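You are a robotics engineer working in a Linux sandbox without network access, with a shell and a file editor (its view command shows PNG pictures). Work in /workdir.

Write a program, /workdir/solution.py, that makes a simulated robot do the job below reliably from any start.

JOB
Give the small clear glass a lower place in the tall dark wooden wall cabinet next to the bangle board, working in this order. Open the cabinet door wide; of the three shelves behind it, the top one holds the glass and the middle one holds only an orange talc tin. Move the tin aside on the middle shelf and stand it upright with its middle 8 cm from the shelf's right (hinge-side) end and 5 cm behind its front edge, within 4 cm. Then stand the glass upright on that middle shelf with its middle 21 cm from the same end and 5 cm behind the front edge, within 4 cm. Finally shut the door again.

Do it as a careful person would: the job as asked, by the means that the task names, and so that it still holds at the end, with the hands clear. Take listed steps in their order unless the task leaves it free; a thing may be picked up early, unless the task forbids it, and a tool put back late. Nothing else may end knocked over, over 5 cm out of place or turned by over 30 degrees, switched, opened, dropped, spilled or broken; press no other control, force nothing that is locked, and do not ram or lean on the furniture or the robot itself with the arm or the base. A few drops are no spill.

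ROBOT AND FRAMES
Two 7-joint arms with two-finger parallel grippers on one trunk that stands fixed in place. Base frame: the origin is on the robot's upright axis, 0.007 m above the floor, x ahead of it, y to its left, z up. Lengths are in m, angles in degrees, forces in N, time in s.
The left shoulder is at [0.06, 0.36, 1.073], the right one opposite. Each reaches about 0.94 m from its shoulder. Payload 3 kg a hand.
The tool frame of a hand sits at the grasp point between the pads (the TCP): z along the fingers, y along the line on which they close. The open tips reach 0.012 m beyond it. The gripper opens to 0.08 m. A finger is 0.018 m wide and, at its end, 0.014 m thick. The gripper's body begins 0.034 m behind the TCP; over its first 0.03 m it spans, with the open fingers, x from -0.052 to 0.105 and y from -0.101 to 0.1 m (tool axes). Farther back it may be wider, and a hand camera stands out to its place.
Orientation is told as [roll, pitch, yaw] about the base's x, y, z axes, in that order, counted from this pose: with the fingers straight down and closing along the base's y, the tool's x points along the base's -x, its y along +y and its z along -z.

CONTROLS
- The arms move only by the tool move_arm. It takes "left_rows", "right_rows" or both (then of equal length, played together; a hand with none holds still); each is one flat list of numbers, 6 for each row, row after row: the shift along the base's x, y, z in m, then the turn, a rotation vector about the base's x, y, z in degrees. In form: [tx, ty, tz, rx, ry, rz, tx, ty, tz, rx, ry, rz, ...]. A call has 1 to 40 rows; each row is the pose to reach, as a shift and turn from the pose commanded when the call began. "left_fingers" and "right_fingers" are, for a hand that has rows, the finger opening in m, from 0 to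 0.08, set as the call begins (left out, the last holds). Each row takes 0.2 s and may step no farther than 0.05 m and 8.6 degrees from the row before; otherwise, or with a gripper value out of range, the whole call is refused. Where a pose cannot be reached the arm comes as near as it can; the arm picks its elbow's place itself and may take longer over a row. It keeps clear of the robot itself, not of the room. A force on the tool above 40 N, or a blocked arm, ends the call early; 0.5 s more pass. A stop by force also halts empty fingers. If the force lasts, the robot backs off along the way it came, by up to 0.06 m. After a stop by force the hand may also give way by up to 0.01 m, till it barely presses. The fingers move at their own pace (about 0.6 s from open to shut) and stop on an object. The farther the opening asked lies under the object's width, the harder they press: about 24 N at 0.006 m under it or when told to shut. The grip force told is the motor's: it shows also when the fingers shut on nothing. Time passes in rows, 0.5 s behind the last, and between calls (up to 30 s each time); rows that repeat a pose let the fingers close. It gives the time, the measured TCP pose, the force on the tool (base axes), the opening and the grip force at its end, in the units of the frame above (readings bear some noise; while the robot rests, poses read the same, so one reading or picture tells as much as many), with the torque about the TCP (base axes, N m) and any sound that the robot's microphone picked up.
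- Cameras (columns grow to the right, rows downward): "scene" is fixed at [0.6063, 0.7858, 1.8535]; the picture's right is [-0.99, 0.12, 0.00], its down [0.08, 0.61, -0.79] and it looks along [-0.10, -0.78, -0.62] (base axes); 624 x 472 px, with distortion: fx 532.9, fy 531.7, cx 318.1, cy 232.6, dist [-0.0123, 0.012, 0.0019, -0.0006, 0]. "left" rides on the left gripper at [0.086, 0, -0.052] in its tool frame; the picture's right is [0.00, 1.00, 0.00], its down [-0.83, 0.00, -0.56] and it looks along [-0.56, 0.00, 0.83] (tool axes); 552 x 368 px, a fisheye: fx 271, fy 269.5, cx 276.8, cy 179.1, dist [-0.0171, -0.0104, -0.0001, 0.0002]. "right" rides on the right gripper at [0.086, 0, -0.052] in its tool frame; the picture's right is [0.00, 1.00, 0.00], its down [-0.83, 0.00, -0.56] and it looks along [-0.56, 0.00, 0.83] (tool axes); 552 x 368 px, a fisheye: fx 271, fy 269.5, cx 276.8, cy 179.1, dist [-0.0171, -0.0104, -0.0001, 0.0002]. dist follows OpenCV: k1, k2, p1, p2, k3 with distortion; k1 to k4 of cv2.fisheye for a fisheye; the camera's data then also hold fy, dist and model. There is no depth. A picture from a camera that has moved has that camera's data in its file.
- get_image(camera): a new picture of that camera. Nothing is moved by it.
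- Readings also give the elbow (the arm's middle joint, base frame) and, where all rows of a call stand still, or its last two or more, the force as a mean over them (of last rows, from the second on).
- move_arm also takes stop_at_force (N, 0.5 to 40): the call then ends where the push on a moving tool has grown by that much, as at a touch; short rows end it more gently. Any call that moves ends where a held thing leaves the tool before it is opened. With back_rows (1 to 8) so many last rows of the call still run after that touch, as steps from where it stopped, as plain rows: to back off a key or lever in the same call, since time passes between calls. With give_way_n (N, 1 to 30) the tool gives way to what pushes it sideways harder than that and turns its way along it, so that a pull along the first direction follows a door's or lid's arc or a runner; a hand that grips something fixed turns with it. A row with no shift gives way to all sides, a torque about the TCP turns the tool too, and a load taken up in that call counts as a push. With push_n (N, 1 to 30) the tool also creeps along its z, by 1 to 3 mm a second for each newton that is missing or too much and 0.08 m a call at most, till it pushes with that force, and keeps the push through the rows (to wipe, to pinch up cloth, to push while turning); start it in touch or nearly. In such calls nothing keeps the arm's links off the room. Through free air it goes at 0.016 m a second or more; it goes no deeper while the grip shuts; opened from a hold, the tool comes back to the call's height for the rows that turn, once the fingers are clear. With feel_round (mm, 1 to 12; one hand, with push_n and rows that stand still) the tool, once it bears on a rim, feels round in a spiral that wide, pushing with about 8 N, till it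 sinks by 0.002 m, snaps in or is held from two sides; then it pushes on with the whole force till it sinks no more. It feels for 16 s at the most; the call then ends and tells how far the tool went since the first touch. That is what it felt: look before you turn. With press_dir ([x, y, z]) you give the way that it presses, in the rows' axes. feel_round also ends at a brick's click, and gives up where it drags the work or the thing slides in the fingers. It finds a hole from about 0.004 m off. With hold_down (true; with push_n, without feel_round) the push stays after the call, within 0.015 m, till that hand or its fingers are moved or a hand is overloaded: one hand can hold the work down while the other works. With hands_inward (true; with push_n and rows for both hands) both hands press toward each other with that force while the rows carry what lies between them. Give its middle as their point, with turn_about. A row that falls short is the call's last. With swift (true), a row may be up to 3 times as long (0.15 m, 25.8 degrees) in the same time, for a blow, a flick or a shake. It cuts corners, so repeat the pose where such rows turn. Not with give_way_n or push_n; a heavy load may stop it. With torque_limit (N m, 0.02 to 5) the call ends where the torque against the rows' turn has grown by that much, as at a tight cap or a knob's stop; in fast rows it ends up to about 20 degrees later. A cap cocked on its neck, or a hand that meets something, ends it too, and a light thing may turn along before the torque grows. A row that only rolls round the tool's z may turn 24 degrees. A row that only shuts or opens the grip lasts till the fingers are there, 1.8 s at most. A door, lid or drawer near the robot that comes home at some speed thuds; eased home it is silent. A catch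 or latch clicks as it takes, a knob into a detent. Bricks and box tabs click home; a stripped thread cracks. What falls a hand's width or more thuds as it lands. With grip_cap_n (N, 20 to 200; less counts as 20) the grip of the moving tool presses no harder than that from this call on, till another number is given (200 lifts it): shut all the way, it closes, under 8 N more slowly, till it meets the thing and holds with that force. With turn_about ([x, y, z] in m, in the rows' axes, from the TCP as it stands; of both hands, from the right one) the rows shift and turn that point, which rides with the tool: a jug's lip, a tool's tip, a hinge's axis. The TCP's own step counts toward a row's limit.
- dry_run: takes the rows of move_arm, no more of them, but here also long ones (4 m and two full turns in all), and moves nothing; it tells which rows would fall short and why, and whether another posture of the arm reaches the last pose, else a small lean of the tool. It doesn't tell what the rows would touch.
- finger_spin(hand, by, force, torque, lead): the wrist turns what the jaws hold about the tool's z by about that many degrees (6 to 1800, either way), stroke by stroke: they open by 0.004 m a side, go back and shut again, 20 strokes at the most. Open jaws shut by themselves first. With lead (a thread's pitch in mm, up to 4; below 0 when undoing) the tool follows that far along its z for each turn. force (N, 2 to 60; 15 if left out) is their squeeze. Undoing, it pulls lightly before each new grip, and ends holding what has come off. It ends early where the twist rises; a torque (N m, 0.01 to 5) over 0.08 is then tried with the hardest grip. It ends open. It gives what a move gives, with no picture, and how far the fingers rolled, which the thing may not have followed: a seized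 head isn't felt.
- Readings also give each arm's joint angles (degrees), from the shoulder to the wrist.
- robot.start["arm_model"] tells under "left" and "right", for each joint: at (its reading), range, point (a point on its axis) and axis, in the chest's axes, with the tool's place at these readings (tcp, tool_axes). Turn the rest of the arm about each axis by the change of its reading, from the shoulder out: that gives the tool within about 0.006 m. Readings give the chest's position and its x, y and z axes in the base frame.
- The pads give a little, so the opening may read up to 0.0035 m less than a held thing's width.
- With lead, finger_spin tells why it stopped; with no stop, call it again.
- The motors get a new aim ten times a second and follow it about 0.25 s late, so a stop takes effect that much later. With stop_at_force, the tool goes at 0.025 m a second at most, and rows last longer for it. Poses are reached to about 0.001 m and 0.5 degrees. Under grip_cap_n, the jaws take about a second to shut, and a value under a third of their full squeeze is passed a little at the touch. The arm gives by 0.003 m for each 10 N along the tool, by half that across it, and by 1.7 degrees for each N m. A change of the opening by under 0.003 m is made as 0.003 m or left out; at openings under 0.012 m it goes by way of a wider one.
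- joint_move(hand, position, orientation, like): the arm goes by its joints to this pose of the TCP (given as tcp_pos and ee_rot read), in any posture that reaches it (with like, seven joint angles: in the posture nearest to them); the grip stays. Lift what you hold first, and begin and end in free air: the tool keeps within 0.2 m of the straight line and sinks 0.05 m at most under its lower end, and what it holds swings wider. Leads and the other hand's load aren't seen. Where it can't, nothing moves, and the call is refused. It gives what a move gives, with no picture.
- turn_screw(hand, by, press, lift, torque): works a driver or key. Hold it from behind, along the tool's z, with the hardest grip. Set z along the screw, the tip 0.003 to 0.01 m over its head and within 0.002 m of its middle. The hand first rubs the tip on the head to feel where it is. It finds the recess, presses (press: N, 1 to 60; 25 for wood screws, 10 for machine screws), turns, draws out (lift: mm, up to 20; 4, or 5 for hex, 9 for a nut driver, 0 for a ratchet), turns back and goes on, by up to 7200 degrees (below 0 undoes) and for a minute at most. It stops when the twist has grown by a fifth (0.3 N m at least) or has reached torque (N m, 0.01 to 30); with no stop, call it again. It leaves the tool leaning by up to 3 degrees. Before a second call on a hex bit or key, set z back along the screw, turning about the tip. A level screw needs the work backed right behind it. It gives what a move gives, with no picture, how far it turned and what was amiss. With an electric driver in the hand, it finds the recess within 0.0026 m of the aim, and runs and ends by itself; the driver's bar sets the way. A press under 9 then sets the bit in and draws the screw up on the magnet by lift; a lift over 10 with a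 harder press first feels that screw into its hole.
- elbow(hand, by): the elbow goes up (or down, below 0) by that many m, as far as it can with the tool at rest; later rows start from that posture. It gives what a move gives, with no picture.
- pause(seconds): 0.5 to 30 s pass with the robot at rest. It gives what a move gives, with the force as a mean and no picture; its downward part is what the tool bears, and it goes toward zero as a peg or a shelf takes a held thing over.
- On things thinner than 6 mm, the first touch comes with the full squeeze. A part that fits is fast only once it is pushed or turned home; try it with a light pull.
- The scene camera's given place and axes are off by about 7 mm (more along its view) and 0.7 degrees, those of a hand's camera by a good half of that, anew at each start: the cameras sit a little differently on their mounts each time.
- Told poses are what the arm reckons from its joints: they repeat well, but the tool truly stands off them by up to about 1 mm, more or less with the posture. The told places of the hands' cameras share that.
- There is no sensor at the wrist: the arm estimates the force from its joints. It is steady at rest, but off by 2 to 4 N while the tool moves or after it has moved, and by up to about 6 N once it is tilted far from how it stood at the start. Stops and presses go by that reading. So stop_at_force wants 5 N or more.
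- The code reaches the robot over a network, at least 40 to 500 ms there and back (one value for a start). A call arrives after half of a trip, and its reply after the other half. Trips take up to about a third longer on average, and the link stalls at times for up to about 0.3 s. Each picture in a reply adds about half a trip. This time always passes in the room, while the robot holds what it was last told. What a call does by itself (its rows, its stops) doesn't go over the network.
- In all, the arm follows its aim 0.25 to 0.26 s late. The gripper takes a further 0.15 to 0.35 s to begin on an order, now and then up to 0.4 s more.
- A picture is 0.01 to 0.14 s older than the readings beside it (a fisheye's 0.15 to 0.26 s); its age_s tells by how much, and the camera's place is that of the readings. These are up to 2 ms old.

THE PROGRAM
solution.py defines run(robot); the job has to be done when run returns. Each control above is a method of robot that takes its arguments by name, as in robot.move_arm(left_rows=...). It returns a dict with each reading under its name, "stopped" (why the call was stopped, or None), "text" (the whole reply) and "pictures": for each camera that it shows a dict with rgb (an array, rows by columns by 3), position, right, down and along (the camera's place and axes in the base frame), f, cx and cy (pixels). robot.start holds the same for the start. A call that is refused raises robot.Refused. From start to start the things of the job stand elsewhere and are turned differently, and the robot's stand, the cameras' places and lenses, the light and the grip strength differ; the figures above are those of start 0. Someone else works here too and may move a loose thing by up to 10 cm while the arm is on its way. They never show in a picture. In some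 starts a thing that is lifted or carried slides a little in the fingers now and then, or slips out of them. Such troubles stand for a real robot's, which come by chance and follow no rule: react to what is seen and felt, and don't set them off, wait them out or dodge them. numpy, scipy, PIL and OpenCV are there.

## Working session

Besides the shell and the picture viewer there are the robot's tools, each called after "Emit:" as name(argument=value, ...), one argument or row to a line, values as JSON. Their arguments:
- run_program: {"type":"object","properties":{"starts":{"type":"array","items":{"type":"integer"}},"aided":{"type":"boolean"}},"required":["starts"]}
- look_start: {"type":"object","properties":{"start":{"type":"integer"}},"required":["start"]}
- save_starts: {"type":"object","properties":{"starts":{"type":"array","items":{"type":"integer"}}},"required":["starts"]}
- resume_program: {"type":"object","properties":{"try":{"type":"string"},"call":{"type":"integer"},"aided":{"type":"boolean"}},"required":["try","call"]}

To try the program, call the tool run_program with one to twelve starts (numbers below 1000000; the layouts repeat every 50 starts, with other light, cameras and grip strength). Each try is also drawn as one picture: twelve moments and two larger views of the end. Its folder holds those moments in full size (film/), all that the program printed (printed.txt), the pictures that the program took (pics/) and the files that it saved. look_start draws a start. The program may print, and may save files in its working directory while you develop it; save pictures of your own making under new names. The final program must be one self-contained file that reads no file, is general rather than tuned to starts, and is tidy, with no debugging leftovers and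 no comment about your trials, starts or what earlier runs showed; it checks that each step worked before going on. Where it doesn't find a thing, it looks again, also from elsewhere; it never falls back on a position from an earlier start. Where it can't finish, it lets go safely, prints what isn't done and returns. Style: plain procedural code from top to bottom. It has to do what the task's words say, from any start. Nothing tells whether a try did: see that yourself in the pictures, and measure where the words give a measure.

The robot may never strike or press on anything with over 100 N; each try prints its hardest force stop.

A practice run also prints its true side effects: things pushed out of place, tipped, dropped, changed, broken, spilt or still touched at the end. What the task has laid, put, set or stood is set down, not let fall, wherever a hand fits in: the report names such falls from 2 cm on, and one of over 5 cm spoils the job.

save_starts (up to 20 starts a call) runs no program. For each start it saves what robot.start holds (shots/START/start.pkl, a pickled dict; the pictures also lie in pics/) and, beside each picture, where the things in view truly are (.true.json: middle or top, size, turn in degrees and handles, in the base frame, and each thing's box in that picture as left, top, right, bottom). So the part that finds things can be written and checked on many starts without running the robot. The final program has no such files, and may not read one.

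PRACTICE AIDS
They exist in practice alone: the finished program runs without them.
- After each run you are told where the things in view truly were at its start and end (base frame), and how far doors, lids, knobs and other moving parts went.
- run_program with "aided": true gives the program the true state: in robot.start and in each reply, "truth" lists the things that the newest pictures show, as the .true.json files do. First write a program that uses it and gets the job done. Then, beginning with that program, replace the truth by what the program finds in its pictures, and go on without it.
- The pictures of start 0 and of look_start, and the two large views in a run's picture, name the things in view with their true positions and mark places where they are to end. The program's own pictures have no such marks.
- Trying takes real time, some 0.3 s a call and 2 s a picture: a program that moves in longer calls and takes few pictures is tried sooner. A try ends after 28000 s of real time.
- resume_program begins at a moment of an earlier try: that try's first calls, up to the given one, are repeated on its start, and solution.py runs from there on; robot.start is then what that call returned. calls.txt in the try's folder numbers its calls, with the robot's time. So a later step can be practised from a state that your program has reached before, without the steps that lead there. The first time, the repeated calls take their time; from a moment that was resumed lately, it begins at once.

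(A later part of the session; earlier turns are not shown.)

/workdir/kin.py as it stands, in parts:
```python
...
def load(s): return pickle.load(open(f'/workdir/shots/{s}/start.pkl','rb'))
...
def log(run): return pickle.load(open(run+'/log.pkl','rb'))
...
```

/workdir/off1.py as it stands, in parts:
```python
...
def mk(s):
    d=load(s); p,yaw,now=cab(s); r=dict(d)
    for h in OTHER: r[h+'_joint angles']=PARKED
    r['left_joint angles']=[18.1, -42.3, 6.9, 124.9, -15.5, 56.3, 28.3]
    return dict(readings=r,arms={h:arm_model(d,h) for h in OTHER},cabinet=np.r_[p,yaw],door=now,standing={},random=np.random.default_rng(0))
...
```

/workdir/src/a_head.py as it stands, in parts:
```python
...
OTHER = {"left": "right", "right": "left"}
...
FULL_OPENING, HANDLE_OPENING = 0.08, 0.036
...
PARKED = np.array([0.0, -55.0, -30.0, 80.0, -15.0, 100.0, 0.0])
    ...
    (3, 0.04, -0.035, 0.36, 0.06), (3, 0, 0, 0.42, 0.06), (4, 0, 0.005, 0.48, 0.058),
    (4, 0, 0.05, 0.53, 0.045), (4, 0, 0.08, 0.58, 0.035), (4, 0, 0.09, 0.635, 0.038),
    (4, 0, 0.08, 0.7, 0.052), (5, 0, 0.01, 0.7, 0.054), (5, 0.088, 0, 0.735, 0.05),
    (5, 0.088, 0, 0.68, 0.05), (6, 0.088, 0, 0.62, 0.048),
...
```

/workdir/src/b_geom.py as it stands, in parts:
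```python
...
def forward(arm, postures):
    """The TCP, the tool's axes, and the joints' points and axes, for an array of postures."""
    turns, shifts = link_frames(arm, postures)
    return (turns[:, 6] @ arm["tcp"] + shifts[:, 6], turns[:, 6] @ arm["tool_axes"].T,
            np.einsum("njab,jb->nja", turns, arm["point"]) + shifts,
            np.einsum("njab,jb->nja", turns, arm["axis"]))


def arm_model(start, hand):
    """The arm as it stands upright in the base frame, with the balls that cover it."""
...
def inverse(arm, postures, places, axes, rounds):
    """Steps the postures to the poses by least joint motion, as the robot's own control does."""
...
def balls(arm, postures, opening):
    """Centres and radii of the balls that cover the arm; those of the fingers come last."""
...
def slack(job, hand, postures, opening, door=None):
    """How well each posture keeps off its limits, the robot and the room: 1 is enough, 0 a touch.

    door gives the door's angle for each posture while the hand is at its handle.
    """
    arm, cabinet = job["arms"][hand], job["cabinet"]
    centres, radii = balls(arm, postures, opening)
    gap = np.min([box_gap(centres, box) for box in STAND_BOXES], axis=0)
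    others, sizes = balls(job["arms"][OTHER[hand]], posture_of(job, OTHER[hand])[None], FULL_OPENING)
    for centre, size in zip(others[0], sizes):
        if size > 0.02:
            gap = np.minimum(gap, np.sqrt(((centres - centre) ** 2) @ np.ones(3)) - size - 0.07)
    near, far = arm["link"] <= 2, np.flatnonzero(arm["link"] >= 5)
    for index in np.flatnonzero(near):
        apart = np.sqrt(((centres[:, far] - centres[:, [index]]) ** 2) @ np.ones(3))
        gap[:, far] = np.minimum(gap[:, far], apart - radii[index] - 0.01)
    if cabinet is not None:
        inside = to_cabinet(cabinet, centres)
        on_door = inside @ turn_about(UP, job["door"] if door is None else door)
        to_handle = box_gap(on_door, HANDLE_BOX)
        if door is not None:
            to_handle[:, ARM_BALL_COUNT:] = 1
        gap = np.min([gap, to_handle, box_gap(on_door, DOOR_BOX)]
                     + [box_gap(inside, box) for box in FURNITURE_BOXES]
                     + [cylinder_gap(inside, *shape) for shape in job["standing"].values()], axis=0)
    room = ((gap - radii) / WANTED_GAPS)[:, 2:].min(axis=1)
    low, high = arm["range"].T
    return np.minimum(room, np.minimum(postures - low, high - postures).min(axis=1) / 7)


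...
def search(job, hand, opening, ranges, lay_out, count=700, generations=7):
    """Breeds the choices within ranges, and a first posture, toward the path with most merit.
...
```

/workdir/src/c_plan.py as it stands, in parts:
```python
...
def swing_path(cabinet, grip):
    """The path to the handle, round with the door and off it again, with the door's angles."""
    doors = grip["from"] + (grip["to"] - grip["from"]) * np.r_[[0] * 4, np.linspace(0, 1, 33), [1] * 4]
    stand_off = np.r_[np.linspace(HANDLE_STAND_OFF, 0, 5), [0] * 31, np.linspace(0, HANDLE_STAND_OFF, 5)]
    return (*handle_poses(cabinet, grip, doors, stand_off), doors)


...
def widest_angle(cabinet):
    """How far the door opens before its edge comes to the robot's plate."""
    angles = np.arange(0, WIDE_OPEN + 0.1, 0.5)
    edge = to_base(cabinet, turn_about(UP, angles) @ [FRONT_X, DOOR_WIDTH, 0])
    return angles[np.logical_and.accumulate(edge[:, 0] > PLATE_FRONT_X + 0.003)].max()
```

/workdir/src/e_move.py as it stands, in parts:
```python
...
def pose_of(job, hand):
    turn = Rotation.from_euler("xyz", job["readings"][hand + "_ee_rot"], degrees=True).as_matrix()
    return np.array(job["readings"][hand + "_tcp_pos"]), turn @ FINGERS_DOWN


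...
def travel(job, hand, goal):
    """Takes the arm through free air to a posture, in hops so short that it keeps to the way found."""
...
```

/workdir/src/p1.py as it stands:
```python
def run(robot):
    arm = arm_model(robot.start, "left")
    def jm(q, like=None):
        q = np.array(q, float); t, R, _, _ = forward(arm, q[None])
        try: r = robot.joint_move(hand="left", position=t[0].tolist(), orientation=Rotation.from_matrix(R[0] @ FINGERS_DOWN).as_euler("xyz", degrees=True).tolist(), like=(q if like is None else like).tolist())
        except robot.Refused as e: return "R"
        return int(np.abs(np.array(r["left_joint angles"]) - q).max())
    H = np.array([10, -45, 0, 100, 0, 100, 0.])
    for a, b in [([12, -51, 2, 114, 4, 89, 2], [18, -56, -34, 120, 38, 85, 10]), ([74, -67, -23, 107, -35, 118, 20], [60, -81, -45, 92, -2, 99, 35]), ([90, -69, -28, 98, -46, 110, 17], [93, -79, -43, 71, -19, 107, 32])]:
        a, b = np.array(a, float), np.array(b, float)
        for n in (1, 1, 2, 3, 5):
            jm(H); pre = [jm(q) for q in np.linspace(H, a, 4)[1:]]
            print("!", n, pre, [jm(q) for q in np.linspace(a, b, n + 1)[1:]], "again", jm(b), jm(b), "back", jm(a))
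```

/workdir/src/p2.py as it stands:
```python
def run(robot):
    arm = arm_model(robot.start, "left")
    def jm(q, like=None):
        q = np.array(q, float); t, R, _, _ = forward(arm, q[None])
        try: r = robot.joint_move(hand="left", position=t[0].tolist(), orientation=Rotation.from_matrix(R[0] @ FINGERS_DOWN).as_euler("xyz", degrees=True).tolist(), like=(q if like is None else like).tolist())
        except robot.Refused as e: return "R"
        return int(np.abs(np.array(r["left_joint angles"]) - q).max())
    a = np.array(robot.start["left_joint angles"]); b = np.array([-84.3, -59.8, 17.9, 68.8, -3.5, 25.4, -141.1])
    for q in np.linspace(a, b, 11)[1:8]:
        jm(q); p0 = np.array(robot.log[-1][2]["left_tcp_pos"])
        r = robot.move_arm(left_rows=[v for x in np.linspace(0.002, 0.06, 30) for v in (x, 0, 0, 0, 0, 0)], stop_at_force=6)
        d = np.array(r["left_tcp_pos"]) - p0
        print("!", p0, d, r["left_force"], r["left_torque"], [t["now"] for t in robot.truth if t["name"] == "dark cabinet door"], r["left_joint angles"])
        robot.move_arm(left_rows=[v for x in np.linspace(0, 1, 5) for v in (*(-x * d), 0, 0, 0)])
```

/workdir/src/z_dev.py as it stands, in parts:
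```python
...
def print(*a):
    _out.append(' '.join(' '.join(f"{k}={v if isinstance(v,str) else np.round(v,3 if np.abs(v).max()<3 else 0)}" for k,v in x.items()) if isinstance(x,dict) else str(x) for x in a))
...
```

View /workdir/pics/m1.png

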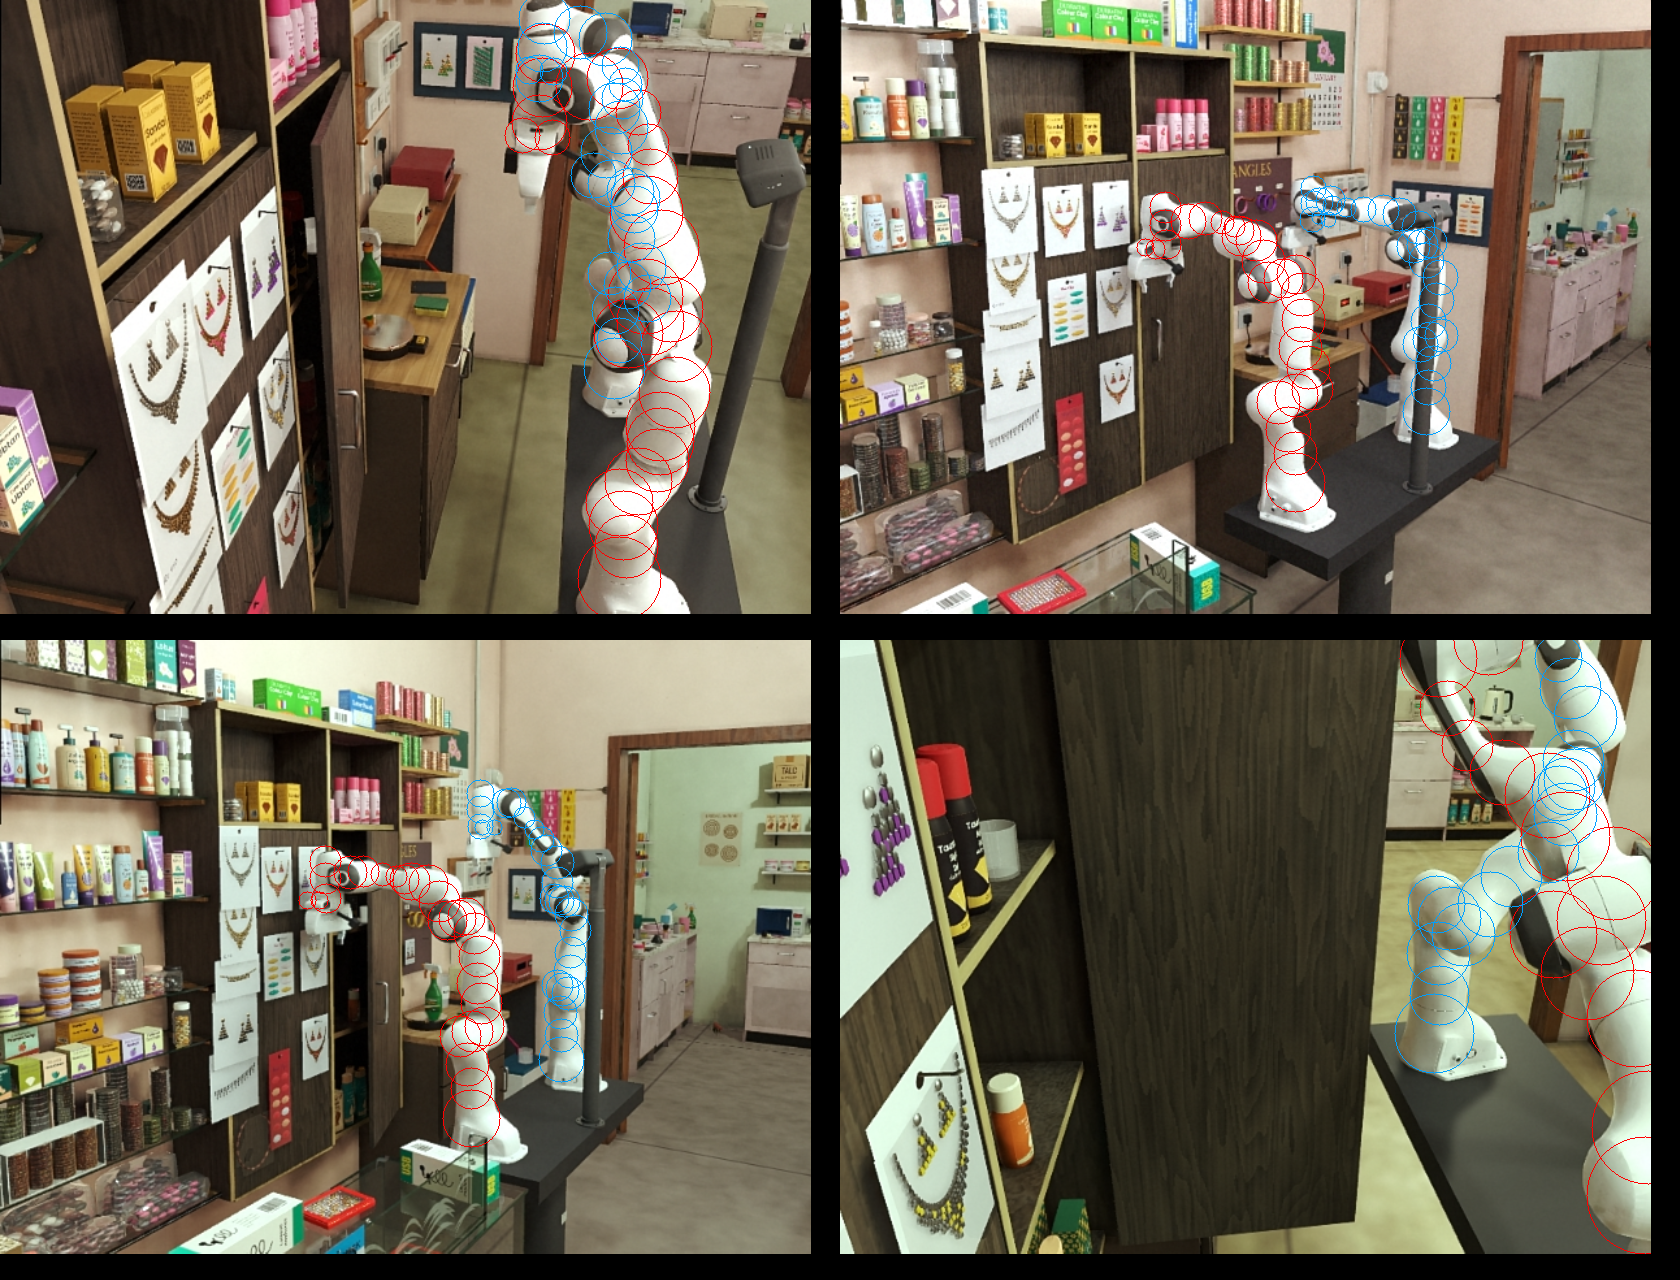

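```bash
cd /workdir && cat > /tmp/a.py <<'E'
import sys; sys.path.insert(0,'/workdir')
import os; os.chdir('/workdir')
from off1 import *
import kin
d=kin.load(0); A={h:arm_model(d,h) for h in OTHER}
o,s=balls(A['right'],np.array([[0,-25,-50,95,-20,100,0.]]),0.08)
for q in [[-82,-57,135,47,-19,124,-66],[-80,-50,139,57,-27,110,-66],[-75,-52,128,64,-16,115,-64]]:
    q=np.array([q],float)
    c,r=balls(A['left'],q,0.012); g=np.linalg.norm(c[0][:,None]-o[0],axis=2)-r[:,None]-s
    print([(tuple(map(int,np.unravel_index(k,g.shape))),g.ravel()[k].round(3).item()) for k in np.argsort(g.ravel())[:3]])
L=kin.log('runs/011_start0'); seen=set()
for n,k,r in L[1:]:
    q=np.array(r['left_joint angles'])
    if np.abs(q-k['like']).max()>14:
        t=f"{np.round(k['like'])} {q.round()} {r['left_elbow']}"
        if t[:70] not in seen: print(t); seen.add(t[:70])
arm=A['left']
def nul(q):
    t,R,P,A=forward(arm,q[None]); J=np.vstack([np.cross(A[0],t[0]-P[0]).T,A[0].T]); u,s,v=np.linalg.svd(J); return v[-1],s[-1],P[0,3]
for b in [[18, -56, -34, 120, 38, 85, 10],[93, -79, -43, 71, -19, 107, 32]]:
  q=np.array(b,float); t,R,_,_=forward(arm,q[None]); last=np.eye(7)[1]
  for i in range(16):
    n,sv,e=nul(q); n*=np.sign(n@last); last=n; print(q.round(),sv.round(3),e); q=inverse(arm,(q+12*n)[None],t,R,4)[0][0]
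  print()
E
python3 /tmp/a.py
```

```text
[((18, 6), -0.002), ((19, 6), 0.003), ((18, 5), 0.011)]
[((19, 6), 0.005), ((18, 6), 0.012), ((19, 5), 0.024)]
[((18, 5), 0.02), ((18, 6), 0.02), ((19, 6), 0.021)]
[ 18. -56. -34. 120.  38.  85.  10.] [-42. -36. -10. 116.  67. 117. -10.] [-0.0391, 0.2891, 1.376]
[ 18. -56. -34. 120.  38.  85.  10.] [-12. -42. -24. 118.  56. 102.  -3.] [-0.1013, 0.36, 1.357]
[ 18. -56. -34. 120.  38.  85.  10.] [-12. -42. -24. 117.  56. 102.  -3.] [-0.1002, 0.3602, 1.3571]
[ 60. -81. -45.  92.  -2.  99.  35.] [ -7.  -7. -62.  85.  66. 137. -16.] [0.0522, 0.433, 1.3911]
[ 60. -81. -45.  92.  -2.  99.  35.] [ 22. -27. -71.  87.  49. 121.  -6.] [-0.024, 0.477, 1.3659]
[ 60. -81. -45.  92.  -2.  99.  35.] [ 22. -28. -70.  87.  48. 120.  -5.] [-0.0268, 0.479, 1.3642]
[ 60. -81. -45.  92.  -2.  99.  35.] [ 22. -27. -70.  87.  49. 121.  -6.] [-0.0231, 0.4771, 1.366]
[ 67. -74. -34. 100. -18. 108.  28.] [ 29. -48. -39. 100.  10. 106.  -3.] [-0.083, 0.5002, 1.331]
[ 60. -81. -45.  92.  -2.  99.  35.] [ 21. -27. -70.  87.  50. 121.  -6.] [-0.0239, 0.476, 1.3669]
[ 60. -81. -45.  92.  -2.  99.  35.] [ 22. -28. -70.  87.  49. 120.  -5.] [-0.0269, 0.479, 1.365]
[ 60. -81. -45.  92.  -2.  99.  35.] [ 23. -29. -70.  88.  48. 120.  -5.] [-0.03, 0.4812, 1.3631]
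[ 69. -72. -30. 102. -24. 112.  25.] [ 37. -54. -33. 103.  -2. 105.   0.] [-0.0832, 0.5248, 1.3158]
[ 65. -76. -38.  97. -13. 105.  30.] [ 17. -37. -46.  95.  27. 112. -10.] [-0.0629, 0.4581, 1.3591]
[ 60. -81. -45.  92.  -2.  99.  35.] [ 26. -34. -68.  88.  44. 117.  -2.] [-0.0419, 0.4941, 1.3531]
[ 60. -81. -45.  92.  -2.  99.  35.] [ 26. -34. -68.  88.  44. 116.  -2.] [-0.0419, 0.4941, 1.3531]
[ 60. -81. -45.  92.  -2.  99.  35.] [ 26. -35. -68.  88.  43. 116.  -2.] [-0.0451, 0.4969, 1.3499]
[ 68. -73. -32. 101. -22. 110.  26.] [ 34. -52. -36. 102.   2. 105.  -1.] [-0.0839, 0.5171, 1.321]
[ 66. -75. -36.  98. -15. 107.  29.] [ 18. -40. -42.  97.  22. 110. -10.] [-0.0709, 0.4599, 1.355]
[ 63. -78. -41.  95.  -9. 103.  32.] [ 22. -38. -54.  93.  32. 113.  -6.] [-0.0579, 0.48, 1.3529]
[ 60. -81. -45.  92.  -2.  99.  35.] [ 28. -37. -68.  88.  42. 115.  -0.] [-0.0501, 0.503, 1.345]
[ 90. -69. -28.  98. -46. 110.  17.] [ 64. -56. -32. 101. -26.  96.   1.] [0.0011, 0.579, 1.3079]
[ 93. -79. -43.  71. -19. 107.  32.] [-13.  18. -56.  64.  88. 144. -18.] [0.179, 0.4591, 1.3608]
[ 93. -79. -43.  71. -19. 107.  32.] [ 72. -46. -76.  71.  24. 108.   4.] [0.0691, 0.588, 1.306]
[ 93. -79. -43.  71. -19. 107.  32.] [ 72. -46. -77.  71.  24. 108.   5.] [0.0699, 0.588, 1.307]
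[ 90. -69. -28.  98. -46. 110.  17.] [ 64. -56. -32. 100. -25.  96.   1.] [0.0021, 0.578, 1.309]
[ 93. -79. -43.  71. -19. 107.  32.] [-15.  16. -53.  65.  86. 142. -18.] [0.174, 0.458, 1.3629]
[ 93. -79. -43.  71. -19. 107.  32.] [ 72. -46. -76.  70.  24. 108.   5.] [0.0701, 0.5878, 1.307]
[ 92. -74. -36.  84. -32. 108.  24.] [ 43. -33. -52.  86.  18. 102. -15.] [0.0087, 0.4981, 1.3651]
[ 93. -79. -43.  71. -19. 107.  32.] [  72.  -24. -103.   68.   48.  119.   -8.] [0.0919, 0.524, 1.3531]
[ 91. -72. -33.  89. -37. 109.  22.] [ 54. -46. -44.  92.  -2.  97.  -6.] [-0.003, 0.5461, 1.3342]
[ 92. -76. -38.  80. -28. 108.  27.] [ 48. -28. -66.  80.  29. 109. -15.] [0.0369, 0.498, 1.3681]
[ 91. -71. -31.  93. -41. 109.  20.] [ 58. -51. -39.  95. -12.  96.  -2.] [-0.0039, 0.562, 1.3221]
[ 91. -73. -34.  87. -35. 109.  23.] [ 44. -38. -47.  90.  11.  99. -13.] [-0.005, 0.507, 1.3569]
[ 92. -75. -37.  82. -30. 108.  26.] [ 50. -35. -59.  83.  20. 104. -11.] [0.0211, 0.5159, 1.3569]
[ 92. -77. -40.  76. -24. 108.  29.] [ 60. -35. -73.  76.  27. 109.  -7.] [0.0481, 0.5368, 1.347]
[ 93. -79. -43.  71. -19. 107.  32.] [ 70. -40. -83.  70.  31. 111.   0.] [0.0719, 0.569, 1.323]
[ 93. -79. -43.  71. -19. 107.  32.] [ 70. -41. -81.  70.  30. 110.   1.] [0.071, 0.5729, 1.321]
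[ 18. -56. -34. 120.  38.  85.  10.] 0.194 [-0.138  0.473  1.306]
[ 10. -52. -32. 119.  43.  89.   6.] 0.192 [-0.134  0.44   1.323]
[  2. -48. -30. 119.  48.  94.   2.] 0.191 [-0.125  0.409  1.338]
[ -6. -45. -27. 118.  53.  99.  -1.] 0.192 [-0.112  0.379  1.35 ]
[-15. -42. -23. 117.  57. 103.  -4.] 0.193 [-0.097  0.353  1.359]
[-23. -39. -19. 117.  60. 108.  -6.] 0.196 [-0.079  0.329  1.367]
[-33. -38. -14. 116.  64. 113.  -8.] 0.2 [-0.06   0.308  1.372]
[-42. -36. -10. 116.  67. 117. -10.] 0.203 [-0.04   0.289  1.376]
[-51. -36.  -5. 115.  70. 122. -12.] 0.206 [-0.018  0.274  1.378]
[-60. -35.   0. 115.  73. 126. -13.] 0.208 [0.004 0.26  1.379]
[-70. -35.   5. 115.  76. 131. -14.] 0.207 [0.027 0.248 1.378]
[-79. -36.  10. 114.  79. 135. -15.] 0.206 [0.052 0.239 1.376]
[-88. -37.  15. 114.  83. 140. -16.] 0.202 [0.077 0.231 1.373]
[-97. -39.  19. 114.  87. 145. -17.] 0.197 [0.105 0.226 1.368]
[-106.  -41.   23.  114.   91.  150.  -17.] 0.19 [0.133 0.224 1.361]
[-115.  -44.   26.  114.   96.  156.  -17.] 0.178 [0.162 0.225 1.352]

[ 93. -79. -43.  71. -19. 107.  32.] 0.107 [0.132 0.655 1.193]
[ 88. -75. -49.  71. -12. 106.  28.] 0.107 [0.114 0.652 1.209]
[ 84. -70. -54.  72.  -5. 105.  23.] 0.106 [0.099 0.645 1.228]
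[ 80. -64. -60.  72.   2. 105.  18.] 0.104 [0.086 0.635 1.248]
[ 77. -59. -65.  72.   9. 105.  14.] 0.102 [0.077 0.622 1.267]
[ 74. -53. -70.  71.  16. 106.   9.] 0.098 [0.071 0.607 1.287]
[ 72. -47. -76.  71.  23. 108.   5.] 0.093 [0.07  0.59  1.305]
[ 71. -41. -82.  70.  30. 111.   1.] 0.088 [0.072 0.572 1.321]
[ 70. -35. -88.  69.  36. 113.  -3.] 0.082 [0.077 0.555 1.335]
[ 71. -29. -95.  69.  43. 117.  -6.] 0.077 [0.084 0.538 1.346]
[  73.  -24. -103.   68.   48.  120.   -9.] 0.075 [0.093 0.524 1.353]
[  76.  -20. -112.   67.   53.  122.  -11.] 0.077 [0.102 0.513 1.359]
[  81.  -17. -121.   67.   57.  125.  -12.] 0.083 [0.11  0.504 1.362]
[  87.  -15. -130.   67.   60.  127.  -13.] 0.09 [0.117 0.497 1.364]
[  94.  -14. -140.   66.   63.  129.  -14.] 0.097 [0.123 0.491 1.365]
[ 101.  -13. -149.   66.   65.  130.  -15.] 0.102 [0.128 0.487 1.366]
```

```bash
cd /workdir && sed -i 's/ - size - 0.07)/ - size - 0.015)/' src/b_geom.py && python3 - <<'E'
s=open('src/p1.py').read()
s=s[:s.index('    H = ')]+'''    job = {"robot": robot, "readings": dict(robot.start), "cabinet": np.array([0.769, 0.14, -0.008, -0.471]), "door": 20.0, "standing": {},
           "arms": {hand: arm_model(robot.start, hand) for hand in OTHER}, "random": np.random.default_rng(0)}
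    job["aims"] = {hand: pose_of(job, hand) for hand in OTHER}
    travel(job, "right", PARKED)
    travel(job, "left", np.array([10, -45, 0, 100, 0, 100, 0.]))
    lo, hi = np.array([-100, -88, -100, 35, -150, -20, -180]), np.array([100, 40, 140, 160, 150, 150, 100])
    rng = job["random"]
    for i in range(700):
        q = np.array(robot.log[-1][2]["left_joint angles"]); s0 = slack(job, "left", q[None], 0.08)[0]
        for _ in range(300):
            g = q + rng.uniform(-32, 32, 7) + 0.06 * (np.array([0, -60, 0, 100, 0, 80, -20]) - q)
            if (g < lo).any() or (g > hi).any(): continue
            if forward(arm, g[None])[0][0, 0] < 0.5 and slack(job, "left", np.linspace(q, g, 10), 0.08).min() > min(s0 - 0.1, 1.5): jm(g); break
'''
open('src/p2.py','w').write(s)
E
cat src/a_head.py src/b_geom.py src/e_move.py src/p2.py src/z_dev.py > solution.py
```

```text
(no output)
```

Emit:
run_program(
  starts=[35],
  aided=true,
)

```text
start 35: the program ran to its end; ended at 1068 s after 562 calls; force stops 0; side effects: none; picture: runs/016_start35/film.png
truly, at the start (base frame, m): dark cabinet door middle [0.707, 0.351, 1.104], turned to 20.4 degrees (shut 0.0, open 110.0); talc tin middle [0.855, 0.36, 1.004], turned -22.0 degrees; dark cabinet middle shelf top [0.898, 0.359, 0.942], turned -90.0 degrees; blending glass middle [0.833, 0.279, 1.342], turned -90.0 degrees; bangle middle [0.933, -0.291, 1.267], turned -90.0 degrees; bangle middle [0.933, -0.291, 1.437], turned -90.0 degrees; bangle middle [0.967, -0.432, 1.267], turned -90.0 degrees; bangle middle [0.968, -0.292, 1.267], turned -90.0 degrees; bangle middle [0.968, -0.292, 1.437], turned -90.0 degrees; glass cleaner trigger middle [0.91, -0.321, 1.022], turned to -0.0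 degrees (shut 0.0, open 20.0)
truly, at the end (base frame, m): dark cabinet door middle [0.707, 0.351, 1.104], turned to 20.4 degrees (shut 0.0, open 110.0); talc tin middle [0.855, 0.36, 1.004], turned -22.0 degrees; dark cabinet middle shelf top [0.898, 0.359, 0.942], turned -90.0 degrees; blending glass middle [0.833, 0.279, 1.342], turned -90.0 degrees
truly, parts that move: dark cabinet door turns from 0 (shut) to 110 (open) degrees: 20.4 at the start, 20.4 to 20.4 on the way, 20.4 at the end; glass cleaner trigger turns from 0 (shut) to 20 (open) degrees: -0 at the start, -0 to -0 on the way, -0 at the end; turntable switch slides from 0 (shut) to 2 (open) mm: -0 at the start, -0 to -0 on the way, -0 at the end; turntable plate turns from 0 (shut) to 360 (open) degrees: -0 at the start, -0 to -0 on the way, -0 at the end

cpu 5
```

```bash
cd /workdir; grep -c REFUSED runs/016_start35/dev.txt; grep -B1 REFUSED runs/016_start35/dev.txt | uniq -c | head -20 | cut -c1-120; cat > /tmp/a.py <<'E'
import sys; sys.path.insert(0,'/workdir')
import os; os.chdir('/workdir')
from jm import *
E=[d for d in D if d['s']==35]
e=np.array([np.abs(d['q']-d['l']).max() for d in E]); print(np.histogram(e,[0,1,3,6,9,12,15,20,30,50,200])[0])
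for d in E:
    if np.abs(d['q']-d['l']).max()>14: print(d['q0'].round(),d['l'].round(),d['q'].round(),round(d['sv'],2))
E
python3 /tmp/a.py
```

```text
14
      1    75 join l 147.7 [0.2719, 0.0399, 1.5566] [ 22 -20   0  92  80 115 -79] F [-0.8, -0.5, -3.8] w 0.08 0.0 [20.4]
      1    REFUSED joint_move it found no way there; nothing moved
      1 --
      1    78 join l 154.3 [0.4781, 0.1675, 1.2891] [ -7 -44  19 144  79  47 -18] F [1.0, -1.1, -1.3] w 0.08 0.0 [20.4] 
      1    REFUSED joint_move it found no way there; nothing moved
      1 --
      1    98 join l 193.2 [0.3442, 0.6335, 1.3005] [-46 -41  24 142 -67  76  -6] F [2.0, 0.7, -2.6] w 0.08 0.1 [20.4] 
      1    REFUSED joint_move it found no way there; nothing moved
      1 --
      1    154 join l 302.2 [0.201, 0.7644, 1.6848] [ -12   -3  -84   48   70  104 -131] F [2.3, -1.4, -0.5] w 0.08 0.1 
      1    REFUSED joint_move it found no way there; nothing moved
      1 --
      1    189 join l 368.9 [0.0386, 0.6319, 1.3582] [-60 -45   6 131 -58 115  -5] F [0.6, 1.2, -4.0] w 0.08 0.0 [20.4] 
      3    REFUSED joint_move it found no way there; nothing moved
      1 --
      1    231 join l 446.2 [0.4251, 0.136, 1.4554] [   4  -35    2  136  114   89 -144] F [0.2, -1.7, -1.2] w 0.08 0.0 
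      1    REFUSED joint_move it found no way there; nothing moved
      1 --
      1    446 join l 863.0 [0.2866, 0.3463, 1.4414] [ 36 -61  14 141 -77 104 -72] F [2.7, -2.4, -2.0] w 0.08 0.1 [20.4]
      1    REFUSED joint_move it found no way there; nothing moved
[208 211  57  15   5   4   7  17  14  10]
[  0. -30. -16.  85.  -7.  98.  -0.] [  0. -55. -30.  80. -15. 100.   0.] [-26. -43. -34.  80.   9.  99. -16.] 0.12
[  9. -45.   0. 100.   0. 100.  -0.] [ 17. -61. -29.  69.  21. 125.   5.] [-18. -36. -51.  64.  54. 144. -20.] 0.1
[ 60. -24. -15.  77. -64.  70.  18.] [ 62. -55.  -1.  83. -39.  72.  35.] [ -7. -51.  -7.  83.  38.  72.  -4.] 0.14
[ 25. -59. -42.  93.  -2.  29.  28.] [ 44. -66. -41. 114.  10.  54.  42.] [  5. -40. -34. 110.  54.  73.  15.] 0.19
[ 20. -34. -55.  99.   7. 134. -97.] [ 41. -67. -38.  92.   6. 112. -65.] [ 11. -45. -44.  90.  28. 121. -89.] 0.15
[-14. -48.  43. 132.  63.  30.  16.] [-22. -75.  51. 144.  51.  14.   8.] [ -5. -62.  35. 147. -23.   8.  63.] 0.17
[ -9. -30.  56. 152. -41.  24.  74.] [ 23. -63.  44. 138. -45.  51.  65.] [ 45. -47.  35. 136. -64.  69.  76.] 0.21
[ 11. -18. -63. 108. -38. 138.  51.] [ 15. -48. -55.  77. -40. 129.  20.] [ -5. -29. -62.  80. -22. 119.   5.] 0.11
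[ -5. -29. -62.  80. -22. 119.   5.] [ -0. -58. -27.  56. -21.  87.  -3.] [-19. -47. -44.  56.  11.  86. -16.] 0.07
[-18. -25. -30.  49. -10.  57. -27.] [  5. -53. -17.  51.  11.  38. -47.] [ -6. -49. -26.  49.  34.  42. -54.] 0.06
[ 34. -40.  -4.  78.   4.  60. -52.] [ 18. -59. -32. 100.  34.  37. -27.] [-31. -36. -28.  96.  85.  69. -45.] 0.16
[ -21.   19.  -54.   44.   40.   93. -144.] [ -24.   -1.  -26.   37.   42.   68. -165.] [  -8.   -1.  -42.   36.   41.   69. -165.] 0.02
[ -7. -58. -20. 130. -70.  74. -40.] [  7. -77. -29.  96. -76.  96. -66.] [-29. -53. -42.  99. -35.  67. -82.] 0.17
[   7.  -65.   -5.  116.   40.   29. -114.] [  -2.  -79.  -23.  124.   58.   49. -121.] [ -36.  -63.  -26.  122.   86.   79. -129.] 0.21
[ -36.  -63.  -26.  122.   86.   79. -129.] [ -37.  -76.  -33.  117.  112.   53. -129.] [ -77.  -53.  -32.  121.  135.   84. -111.] 0.21
[-73. -61. -52. 149. 110. 108. -98.] [-43. -87. -37. 159. 102.  86. -97.] [-65. -73. -31. 161. 114. 109. -91.] 0.18
[ -48.  -70.   -9.  150.  105.  129. -115.] [ -24.  -49.    1.  152.  128.  120. -116.] [  14.  -54.  -22.  150.  110.   96. -128.] 0.2
[  14.  -58.  -67.  139.   58.  115. -122.] [  19.  -77.  -48.  139.   64.  110. -120.] [ -17.  -45.  -39.  136.   81.  147. -131.] 0.22
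[ -20.  -48.   16.  127.   22.  146. -104.] [   4.  -73.    9.  108.   12.  127. -124.] [ 64. -63.   9. 109.  -6. 125. -75.] 0.19
[ 64. -63.   9. 109.  -6. 125. -75.] [ 56. -85.  10. 138. -22. 103. -50.] [ 81. -80.   9. 136. -32. 113. -32.] 0.23
[-14. -67. -25. 138.  43. 109.  19.] [-41. -61. -54. 110.  18. 138.  27.] [-56. -43. -53. 108.  19. 144.   6.] 0.18
[-56. -43. -53. 108.  19. 144.   6.] [-44. -73. -54. 126.  14. 110.  -5.] [-60. -53. -52. 125.  24. 118. -23.] 0.21
[-60. -53. -52. 125.  24. 118. -23.] [-86. -69. -26. 136.   7. 119. -29.] [-107.  -61.  -18.  136.   12.  122.  -47.] 0.22
[-86. -53.  60. 154. -23.  70. -47.] [-79. -78.  33. 155.  -6.  62. -63.] [-55. -66.  20. 154. -31.  70. -42.] 0.2
[-76. -71.  23. 138. -17.  84. -54.] [-99. -88.  28. 107.  14. 115. -75.] [-43. -50.  37. 107. -18. 117. -25.] 0.18
[ -9. -36. -18. 102. -48.  54. -67.] [-26. -59.  -3.  73. -49.  27. -87.] [  16.  -54.   18.   71. -103.   56.  -80.] 0.11
[-22. -20. -54. 132.  42. 117.  21.] [ -5. -54. -57. 150.  69.  99.  47.] [-29. -34. -40. 148.  78. 121.  42.] 0.17
[-29. -34. -40. 148.  78. 121.  42.] [-54. -57. -37. 150.  92. 133.  11.] [-85. -45. -18. 151. 109. 157.  16.] 0.17
[ 50. -19.   4.  74.  29.  97.  26.] [20.  6. 32. 58. 37. 69. 20.] [47.  5.  1. 57. 42. 71. 19.] 0.07
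[  17.  -59.  -28.  104.   22.   85. -124.] [   3.  -83.   -4.   90.   27.   69. -147.] [ -90.  -33.  -48.   89.  141.  140. -153.] 0.15
[  44.  -35.    3.  104.  127.   76. -141.] [  62.  -68.  -26.  112.  134.   88. -158.] [  25.  -54.  -22.  115.  164.  104. -136.] 0.2
[  37.  -33.  -12.  131.  148.   82. -111.] [   9.  -59.    7.   99.  118.   91. -104.] [  46.  -54.    9.   97.   92.   66. -110.] 0.18
[ 59. -54.  13.  74.  43. 121. -48.] [ 41. -41. -16.  96.  51.  99. -57.] [ 10. -37.  -7.  95.  68. 114. -64.] 0.16
[-68. -67. -23. 154.  16.  95.   3.] [-59. -77. -49. 147.  34. 116. -23.] [-80. -57. -40. 144.  39. 132. -43.] 0.21
[ -0. -48.   2. 137.  -8. 124. -38.] [  6. -67. -16. 109.   3. 113. -12.] [-18. -61. -15. 109.  13. 116. -30.] 0.19
[ 10. -33.  -1.  68. -32.  63. -69.] [ 35. -57.  11.  87. -45.  42. -98.] [  96.  -44.   18.   84. -104.   81.  -88.] 0.14
[ -9. -55.  29. 138. -46.  69. -70.] [  2. -72.  23. 143. -61.  77. -81.] [ 36. -61.  14. 141. -77. 104. -72.] 0.22
[ 36. -61.  14. 141. -77. 104. -72.] [ 13. -81.  37. 153. -61. 131. -53.] [ 37. -64.  29. 150. -63. 155. -37.] 0.18
[ 29. -63.  56. 152. -37. 117. -15.] [ 14. -78.  42. 144. -53.  86.  -2.] [ 33. -62.  38. 142. -64. 105.   8.] 0.22
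[ -2.  -2. -50.  66. -19.  50. -32.] [ 19.  -4. -59.  58.  -9.  54. -22.] [  2.  -2. -45.  58.  -6.  54. -23.] 0.03
[ 37. -49.   6. 120.  56.   5. -54.] [ 27. -80.   8.  95.  62. -16. -23.] [-96. -41. -28. 102. 152.  69.  15.] 0.08
[-67. -65.  -4. 141. 109. -13. -15.] [-37. -68. -24. 125.  87.  -5. -32.] [-58. -60. -22. 125.  97.  12. -30.] 0.03
[-37. -30.  -7. 149. 102.  -9.   4.] [ -4. -56. -23. 115.  84.   4.  -7.] [-34. -47. -16. 116. 100.  26.  -6.] 0.08
[ 11. -48.   7. 132. 108.  20.  13.] [  2. -79.  34. 147. 132.  38.  16.] [ 19. -68.  29. 144. 136.  25.  -3.] 0.18
[ 19. -68.  29. 144. 136.  25.  -3.] [ 24. -71.  39. 158. 146.  60.  18.] [ 46. -58.  24. 155. 144.  47.  -2.] 0.18
[ 37. -69. -17. 150. 118.  92. -48.] [ 58. -84. -38. 128. 119.  82. -38.] [ 29. -62. -38. 132. 142. 106. -21.] 0.22
[ 28. -48. -26. 100.  25. 109. -24.] [ 28. -55. -48.  84.  50. 125. -32.] [  9. -36. -57.  81.  70. 143. -42.] 0.13
[-17. -27. -19.  85.  12. 115. -16.] [-47. -35. -32. 109.  41. 102.  -5.] [-151.  -33.   30.  104.   73.  141.  -28.] 0.17
```

```bash
cd /workdir && cat > /tmp/a.py <<'E'
import sys; sys.path.insert(0,'/workdir')
import os; os.chdir('/workdir')
from jm import *
E=[d for d in D if d['h']=='left' and not (d['s']==0 and abs(d['k']['like'][0]*15-round(d['k']['like'][0]*15))<1e-6)]
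y=np.array([np.abs(d['q']-d['l']).max()>13 and abs(d['l'][1])>10 for d in E]); F={}
def add(n,v): F.setdefault(n,[]).append(v)
for d in E:
    t,R,P,A=forward(d['arm'],np.array([d['l'],d['q0']])); S=P[0,0]
    for j in range(7): add(f'j{j+1}',d['l'][j]); add(f'|j{j+1}|',abs(d['l'][j])); add(f'dj{j+1}',d['l'][j]-d['q0'][j]); add(f'|n{j+1}|',abs(d['n'][j]))
    for nm,v,v0 in (('e',P[0,3]-S,P[1,3]-S),('w',P[0,4]-S,P[1,4]-S),('t',t[0]-S,t[1]-S)):
        for a in range(3): add(nm+'xyz'[a],v[a]); add('d'+nm+'xyz'[a],v[a]-v0[a])
        add(nm+'r',np.hypot(*v[:2])); add(nm+'el',np.degrees(np.arctan2(v[2],np.hypot(*v[:2])))); add(nm+'len',np.linalg.norm(v))
        add(nm+'dot',(P[0,3]-S)[:2]@v[:2]/np.hypot(*v[:2]))
    add('tz_',R[0,2,2]); add('sv',d['sv']); add('hop',np.abs(d['l']-d['q0']).max()); add('nul',abs(d['n']@(d['l']-d['q0'])))
F={k:np.array(v) for k,v in F.items()}
def tree(m,dep):
    print('  '*dep,m.sum(),y[m].sum())
    if dep>3 or y[m].sum() in (0,m.sum()) : return
    def H(k): 
        p=np.clip(y[k].mean(),1e-9,1-1e-9) if k.any() else .5; return -k.sum()*(p*np.log(p)+(1-p)*np.log(1-p))
    c=sorted(min((H(m&(v<t))+H(m&(v>=t)),n,t) for t in v[m]) for n,v in F.items()); _,n,t=c[0]
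    print('  '*dep,[(round(a,1).item(),b,round(t,3).item()) for a,b,t in c[:4]]); tree(m&(F[n]<t),dep+1); tree(m&(F[n]>=t),dep+1)
tree(np.ones(len(y),bool),0)
E
python3 /tmp/a.py
```

```text
 781 55
 [(118.8, 'dez', -0.061), (138.2, 'j2', -71.116), (139.4, '|j2|', 48.428), (141.8, 'edot', 0.214)]
   68 40
   [(29.8, 'dtz', 0.008), (32.2, 'tz', 0.178), (33.5, 'dj4', -11.444), (34.3, 'j2', -76.036)]
     34 9
     [(9.2, 'edot', 0.289), (9.2, 'eel', 27.788), (9.2, 'er', 0.289), (9.2, 'ez', 0.152)]
       24 1
       [(0.0, 'dj3', -22.795), (1.4, 'dj6', -17.36), (1.4, 'dty', 0.403), (1.4, 'dwy', 0.258)]
         1 1
         23 0
       10 8
       [(0.0, 'j1', -43.674), (0.0, 'tel', 37.891), (0.0, 'tz', 0.215), (0.0, '|n7|', 0.631)]
         2 0
         8 8
     34 31
     [(4.4, 'j5', -76.155), (4.4, 'tel', 31.453), (4.4, 'tz', 0.178), (6.3, 'wel', 37.589)]
       2 0
       32 31
       [(0.0, '|j7|', 2.809), (1.4, 'hop', 18.859), (1.9, 'dez', -0.065), (1.9, 'dj2', -13.059)]
         1 0
         31 31
   713 15
   [(58.3, 'edot', 0.253), (58.3, 'eel', 39.225), (58.3, 'er', 0.253), (58.3, 'ez', 0.207)]
     641 5
     [(22.3, '|n6|', 0.289), (22.8, '|n4|', 0.051), (23.0, 'dj5', 22.968), (23.1, 'j5', 37.691)]
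       480 0
       161 5
       [(14.4, 'dj5', 22.968), (16.6, 'dwz', -0.04), (17.2, '|n7|', 0.232), (18.2, '|j5|', 51.539)]
         147 1
         14 4
     72 10
     [(13.9, '|j7|', 43.347), (15.2, 'j7', -32.264), (16.0, '|n2|', 0.314), (16.3, 'wdot', 0.181)]
       20 10
       [(3.4, '|n2|', 0.314), (7.0, '|j3|', 23.966), (8.4, 'wel', 67.748), (8.4, 'wr', 0.181)]
         11 1
         9 9
       52 0
```

```bash
cd /workdir && sed -i 's/(4, 0, 0.05, 0.53, 0.045), (4, 0, 0.08, 0.58, 0.035)/(4, 0, 0.05, 0.53, 0.048), (4, 0, 0.08, 0.58, 0.037)/; s/(4, 0, 0.08, 0.7, 0.052)/(4, 0, 0.08, 0.7, 0.055)/' src/a_head.py && cat > off3.py <<'E'
from off1 import *
for s in map(int,sys.argv[1:]):
    job=mk(s); tg=widest_angle(job['cabinet']); o=[]
    for hand in OTHER:
        job['readings'].update({h+'_joint angles':PARKED for h in OTHER})
        ranges = {"from": (tg, tg), "to": (0,0), "flip": (0, 1), "pitch": (-10, 68), "skew0": (-50, 30), "skew1": (-60, 40), "skew2": (-50, 30)}
        g=search(job,hand,HANDLE_OPENING,ranges,lambda g:(swing_path(job['cabinet'],g),0)); o.append('%5.2f p%3d %3d %3d f%d'%(g['slack'],g['pitch'],g['skew0'],g['skew2'],round(g['flip']))+str(g['posture'].round().astype(int)))
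    print(s,job['cabinet'][[0,1,3]].round(2),tg,*o)
E
export OMP_NUM_THREADS=1; (python3 off3.py $(seq 0 19) > /tmp/o1 &  python3 off3.py $(seq 20 39) > /tmp/o2; wait); cat /tmp/o1 /tmp/o2 | sed 's/\[[-0-9 ]*\]//g'
```

```text
0 [ 0.74 -0.12 -3.06] 95.0  1.89 p 31 -33  21 f0  2.06 p 35  22  22 f1
1 [ 0.7  -0.03  4.88] 95.0  2.02 p 29 -41  15 f0  2.03 p 35  18  22 f1
2 [ 0.73 -0.12 -1.04] 95.0  1.73 p 31 -37  25 f0  2.05 p 34  20  15 f1
3 [ 0.74 -0.22  5.98] 95.0 -1.00 p 32  -9  12 f0  1.98 p 36  22  21 f1
4 [ 0.72 -0.13 -5.93] 95.0  1.84 p 31 -30  20 f0  2.00 p 35  23  20 f1
5 [ 0.76 -0.16 -1.97] 95.0  1.45 p 33 -43   8 f0  2.05 p 33  17  13 f1
6 [ 0.72 -0.09  3.51] 95.0  1.79 p 31 -38  16 f0  2.00 p 36  18  21 f1
7 [ 0.69 -0.11 -0.88] 95.0  1.55 p 33 -31  21 f0  2.01 p 36  21  13 f1
8 [ 0.61  0.33 38.95] 95.0  0.31 p 61 -21  17 f1 -0.22 p 40 -43  30 f1
9 [ 0.76 -0.12  2.31] 95.0  1.65 p 31 -44  13 f0  2.02 p 36   5  19 f1
10 [ 0.72 -0.04  3.12] 95.0  2.02 p 30 -41  18 f0  2.16 p 29  24  24 f1
11 [ 0.72 -0.04  5.3 ] 95.0  2.03 p 30 -40  24 f0  2.02 p 36  12  22 f1
12 [ 0.74 -0.16 -5.33] 95.0  1.66 p 32 -38  23 f0  1.96 p 37  21  20 f1
13 [ 0.68 -0.24 -7.14] 95.0  0.81 p 52 -37  19 f1  1.31 p 41  23  19 f1
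14 [ 0.74 -0.15  1.14] 95.0  1.33 p 33 -50  22 f0  2.03 p 34  15  12 f1
15 [ 0.64 -0.16 -1.13] 95.0  0.95 p 35 -50  16 f0  1.19 p 43  23  20 f1
16 [ 0.6  -0.14  3.8 ] 78.0  1.52 p 33 -18  20 f0  0.77 p 50  23  15 f1
17 [ 0.67 -0.11  5.73] 95.0  0.87 p 35 -50  19 f0  1.72 p 38  23  21 f1
18 [ 0.72 -0.14  0.54] 95.0  1.20 p 34 -50  12 f0  2.00 p 36  11  15 f1
19 [ 0.66 -0.21 -3.72] 95.0  0.72 p 54 -36  18 f1  1.16 p 46  21  17 f1
20 [ 0.71 -0.12 -0.92] 95.0  1.54 p 32 -43   9 f0  2.01 p 34  16  17 f1
21 [ 0.67 -0.28 -1.62] 95.0 -1.00 p 10 -28  -9 f1  1.09 p 38  25  26 f1
22 [ 0.72 -0.16  4.24] 95.0 -0.93 p 60 -50  30 f1  1.90 p 13  29  25 f0
23 [ 0.73 -0.19 -2.39] 95.0  1.05 p 34 -50  18 f0  2.00 p 36  21  20 f1
24 [ 0.64 -0.2  -3.17] 95.0  0.70 p 54 -34  16 f1  0.99 p 50  20  20 f1
25 [ 0.77 -0.16 -1.81] 95.0  1.66 p 31 -46  26 f0  2.09 p 35  11  20 f1
26 [ 0.69 -0.06  2.27] 95.0  2.00 p 31 -25  22 f0  2.05 p 32  23  23 f1
27 [ 0.72 -0.16 -4.71] 95.0  1.55 p 32 -47  23 f0  2.04 p 36  17  13 f1
28 [ 0.68 -0.1   5.58] 95.0  1.20 p 34 -50  25 f0  1.94 p 37  17  13 f1
29 [ 0.72 -0.27  2.38] 95.0 -1.00 p 17 -40  27 f1  1.71 p 21  25  25 f0
30 [ 0.74 -0.11  6.17] 95.0  0.93 p 38 -50  22 f1  2.05 p 34  11  18 f1
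31 [ 0.7  -0.19  1.47] 95.0 -0.90 p 58 -47 -45 f1  1.72 p 30  23  12 f1
32 [ 0.73 -0.18  1.24] 95.0 -0.90 p 55 -50  18 f1  1.97 p 33  24  21 f1
33 [ 0.72 -0.28  0.79] 95.0 -1.00 p  6 -27   3 f1  1.39 p 17  19  26 f0
34 [ 0.6  -0.1  -1.47] 81.5  1.76 p 32 -20  22 f0  1.43 p 28  -4  19 f0
35 [ 0.77  0.14 -0.47] 95.0  2.19 p 26 -36  25 f0 -0.37 p 27 -10  30 f1
36 [ 0.74 -0.12 -4.79] 95.0  2.00 p 30 -38  19 f0  2.13 p 30  18  23 f1
37 [ 0.7 -0.2 -6.4] 95.0  0.96 p 35 -50  13 f0  1.69 p 39  22  14 f1
38 [ 0.68 -0.17 -5.31] 95.0  1.33 p 33 -50  10 f0  1.65 p 39  23  16 f1
39 [ 0.78 -0.16  1.29] 95.0  0.48 p 44 -49  15 f1  2.03 p 36   1  21 f1
```

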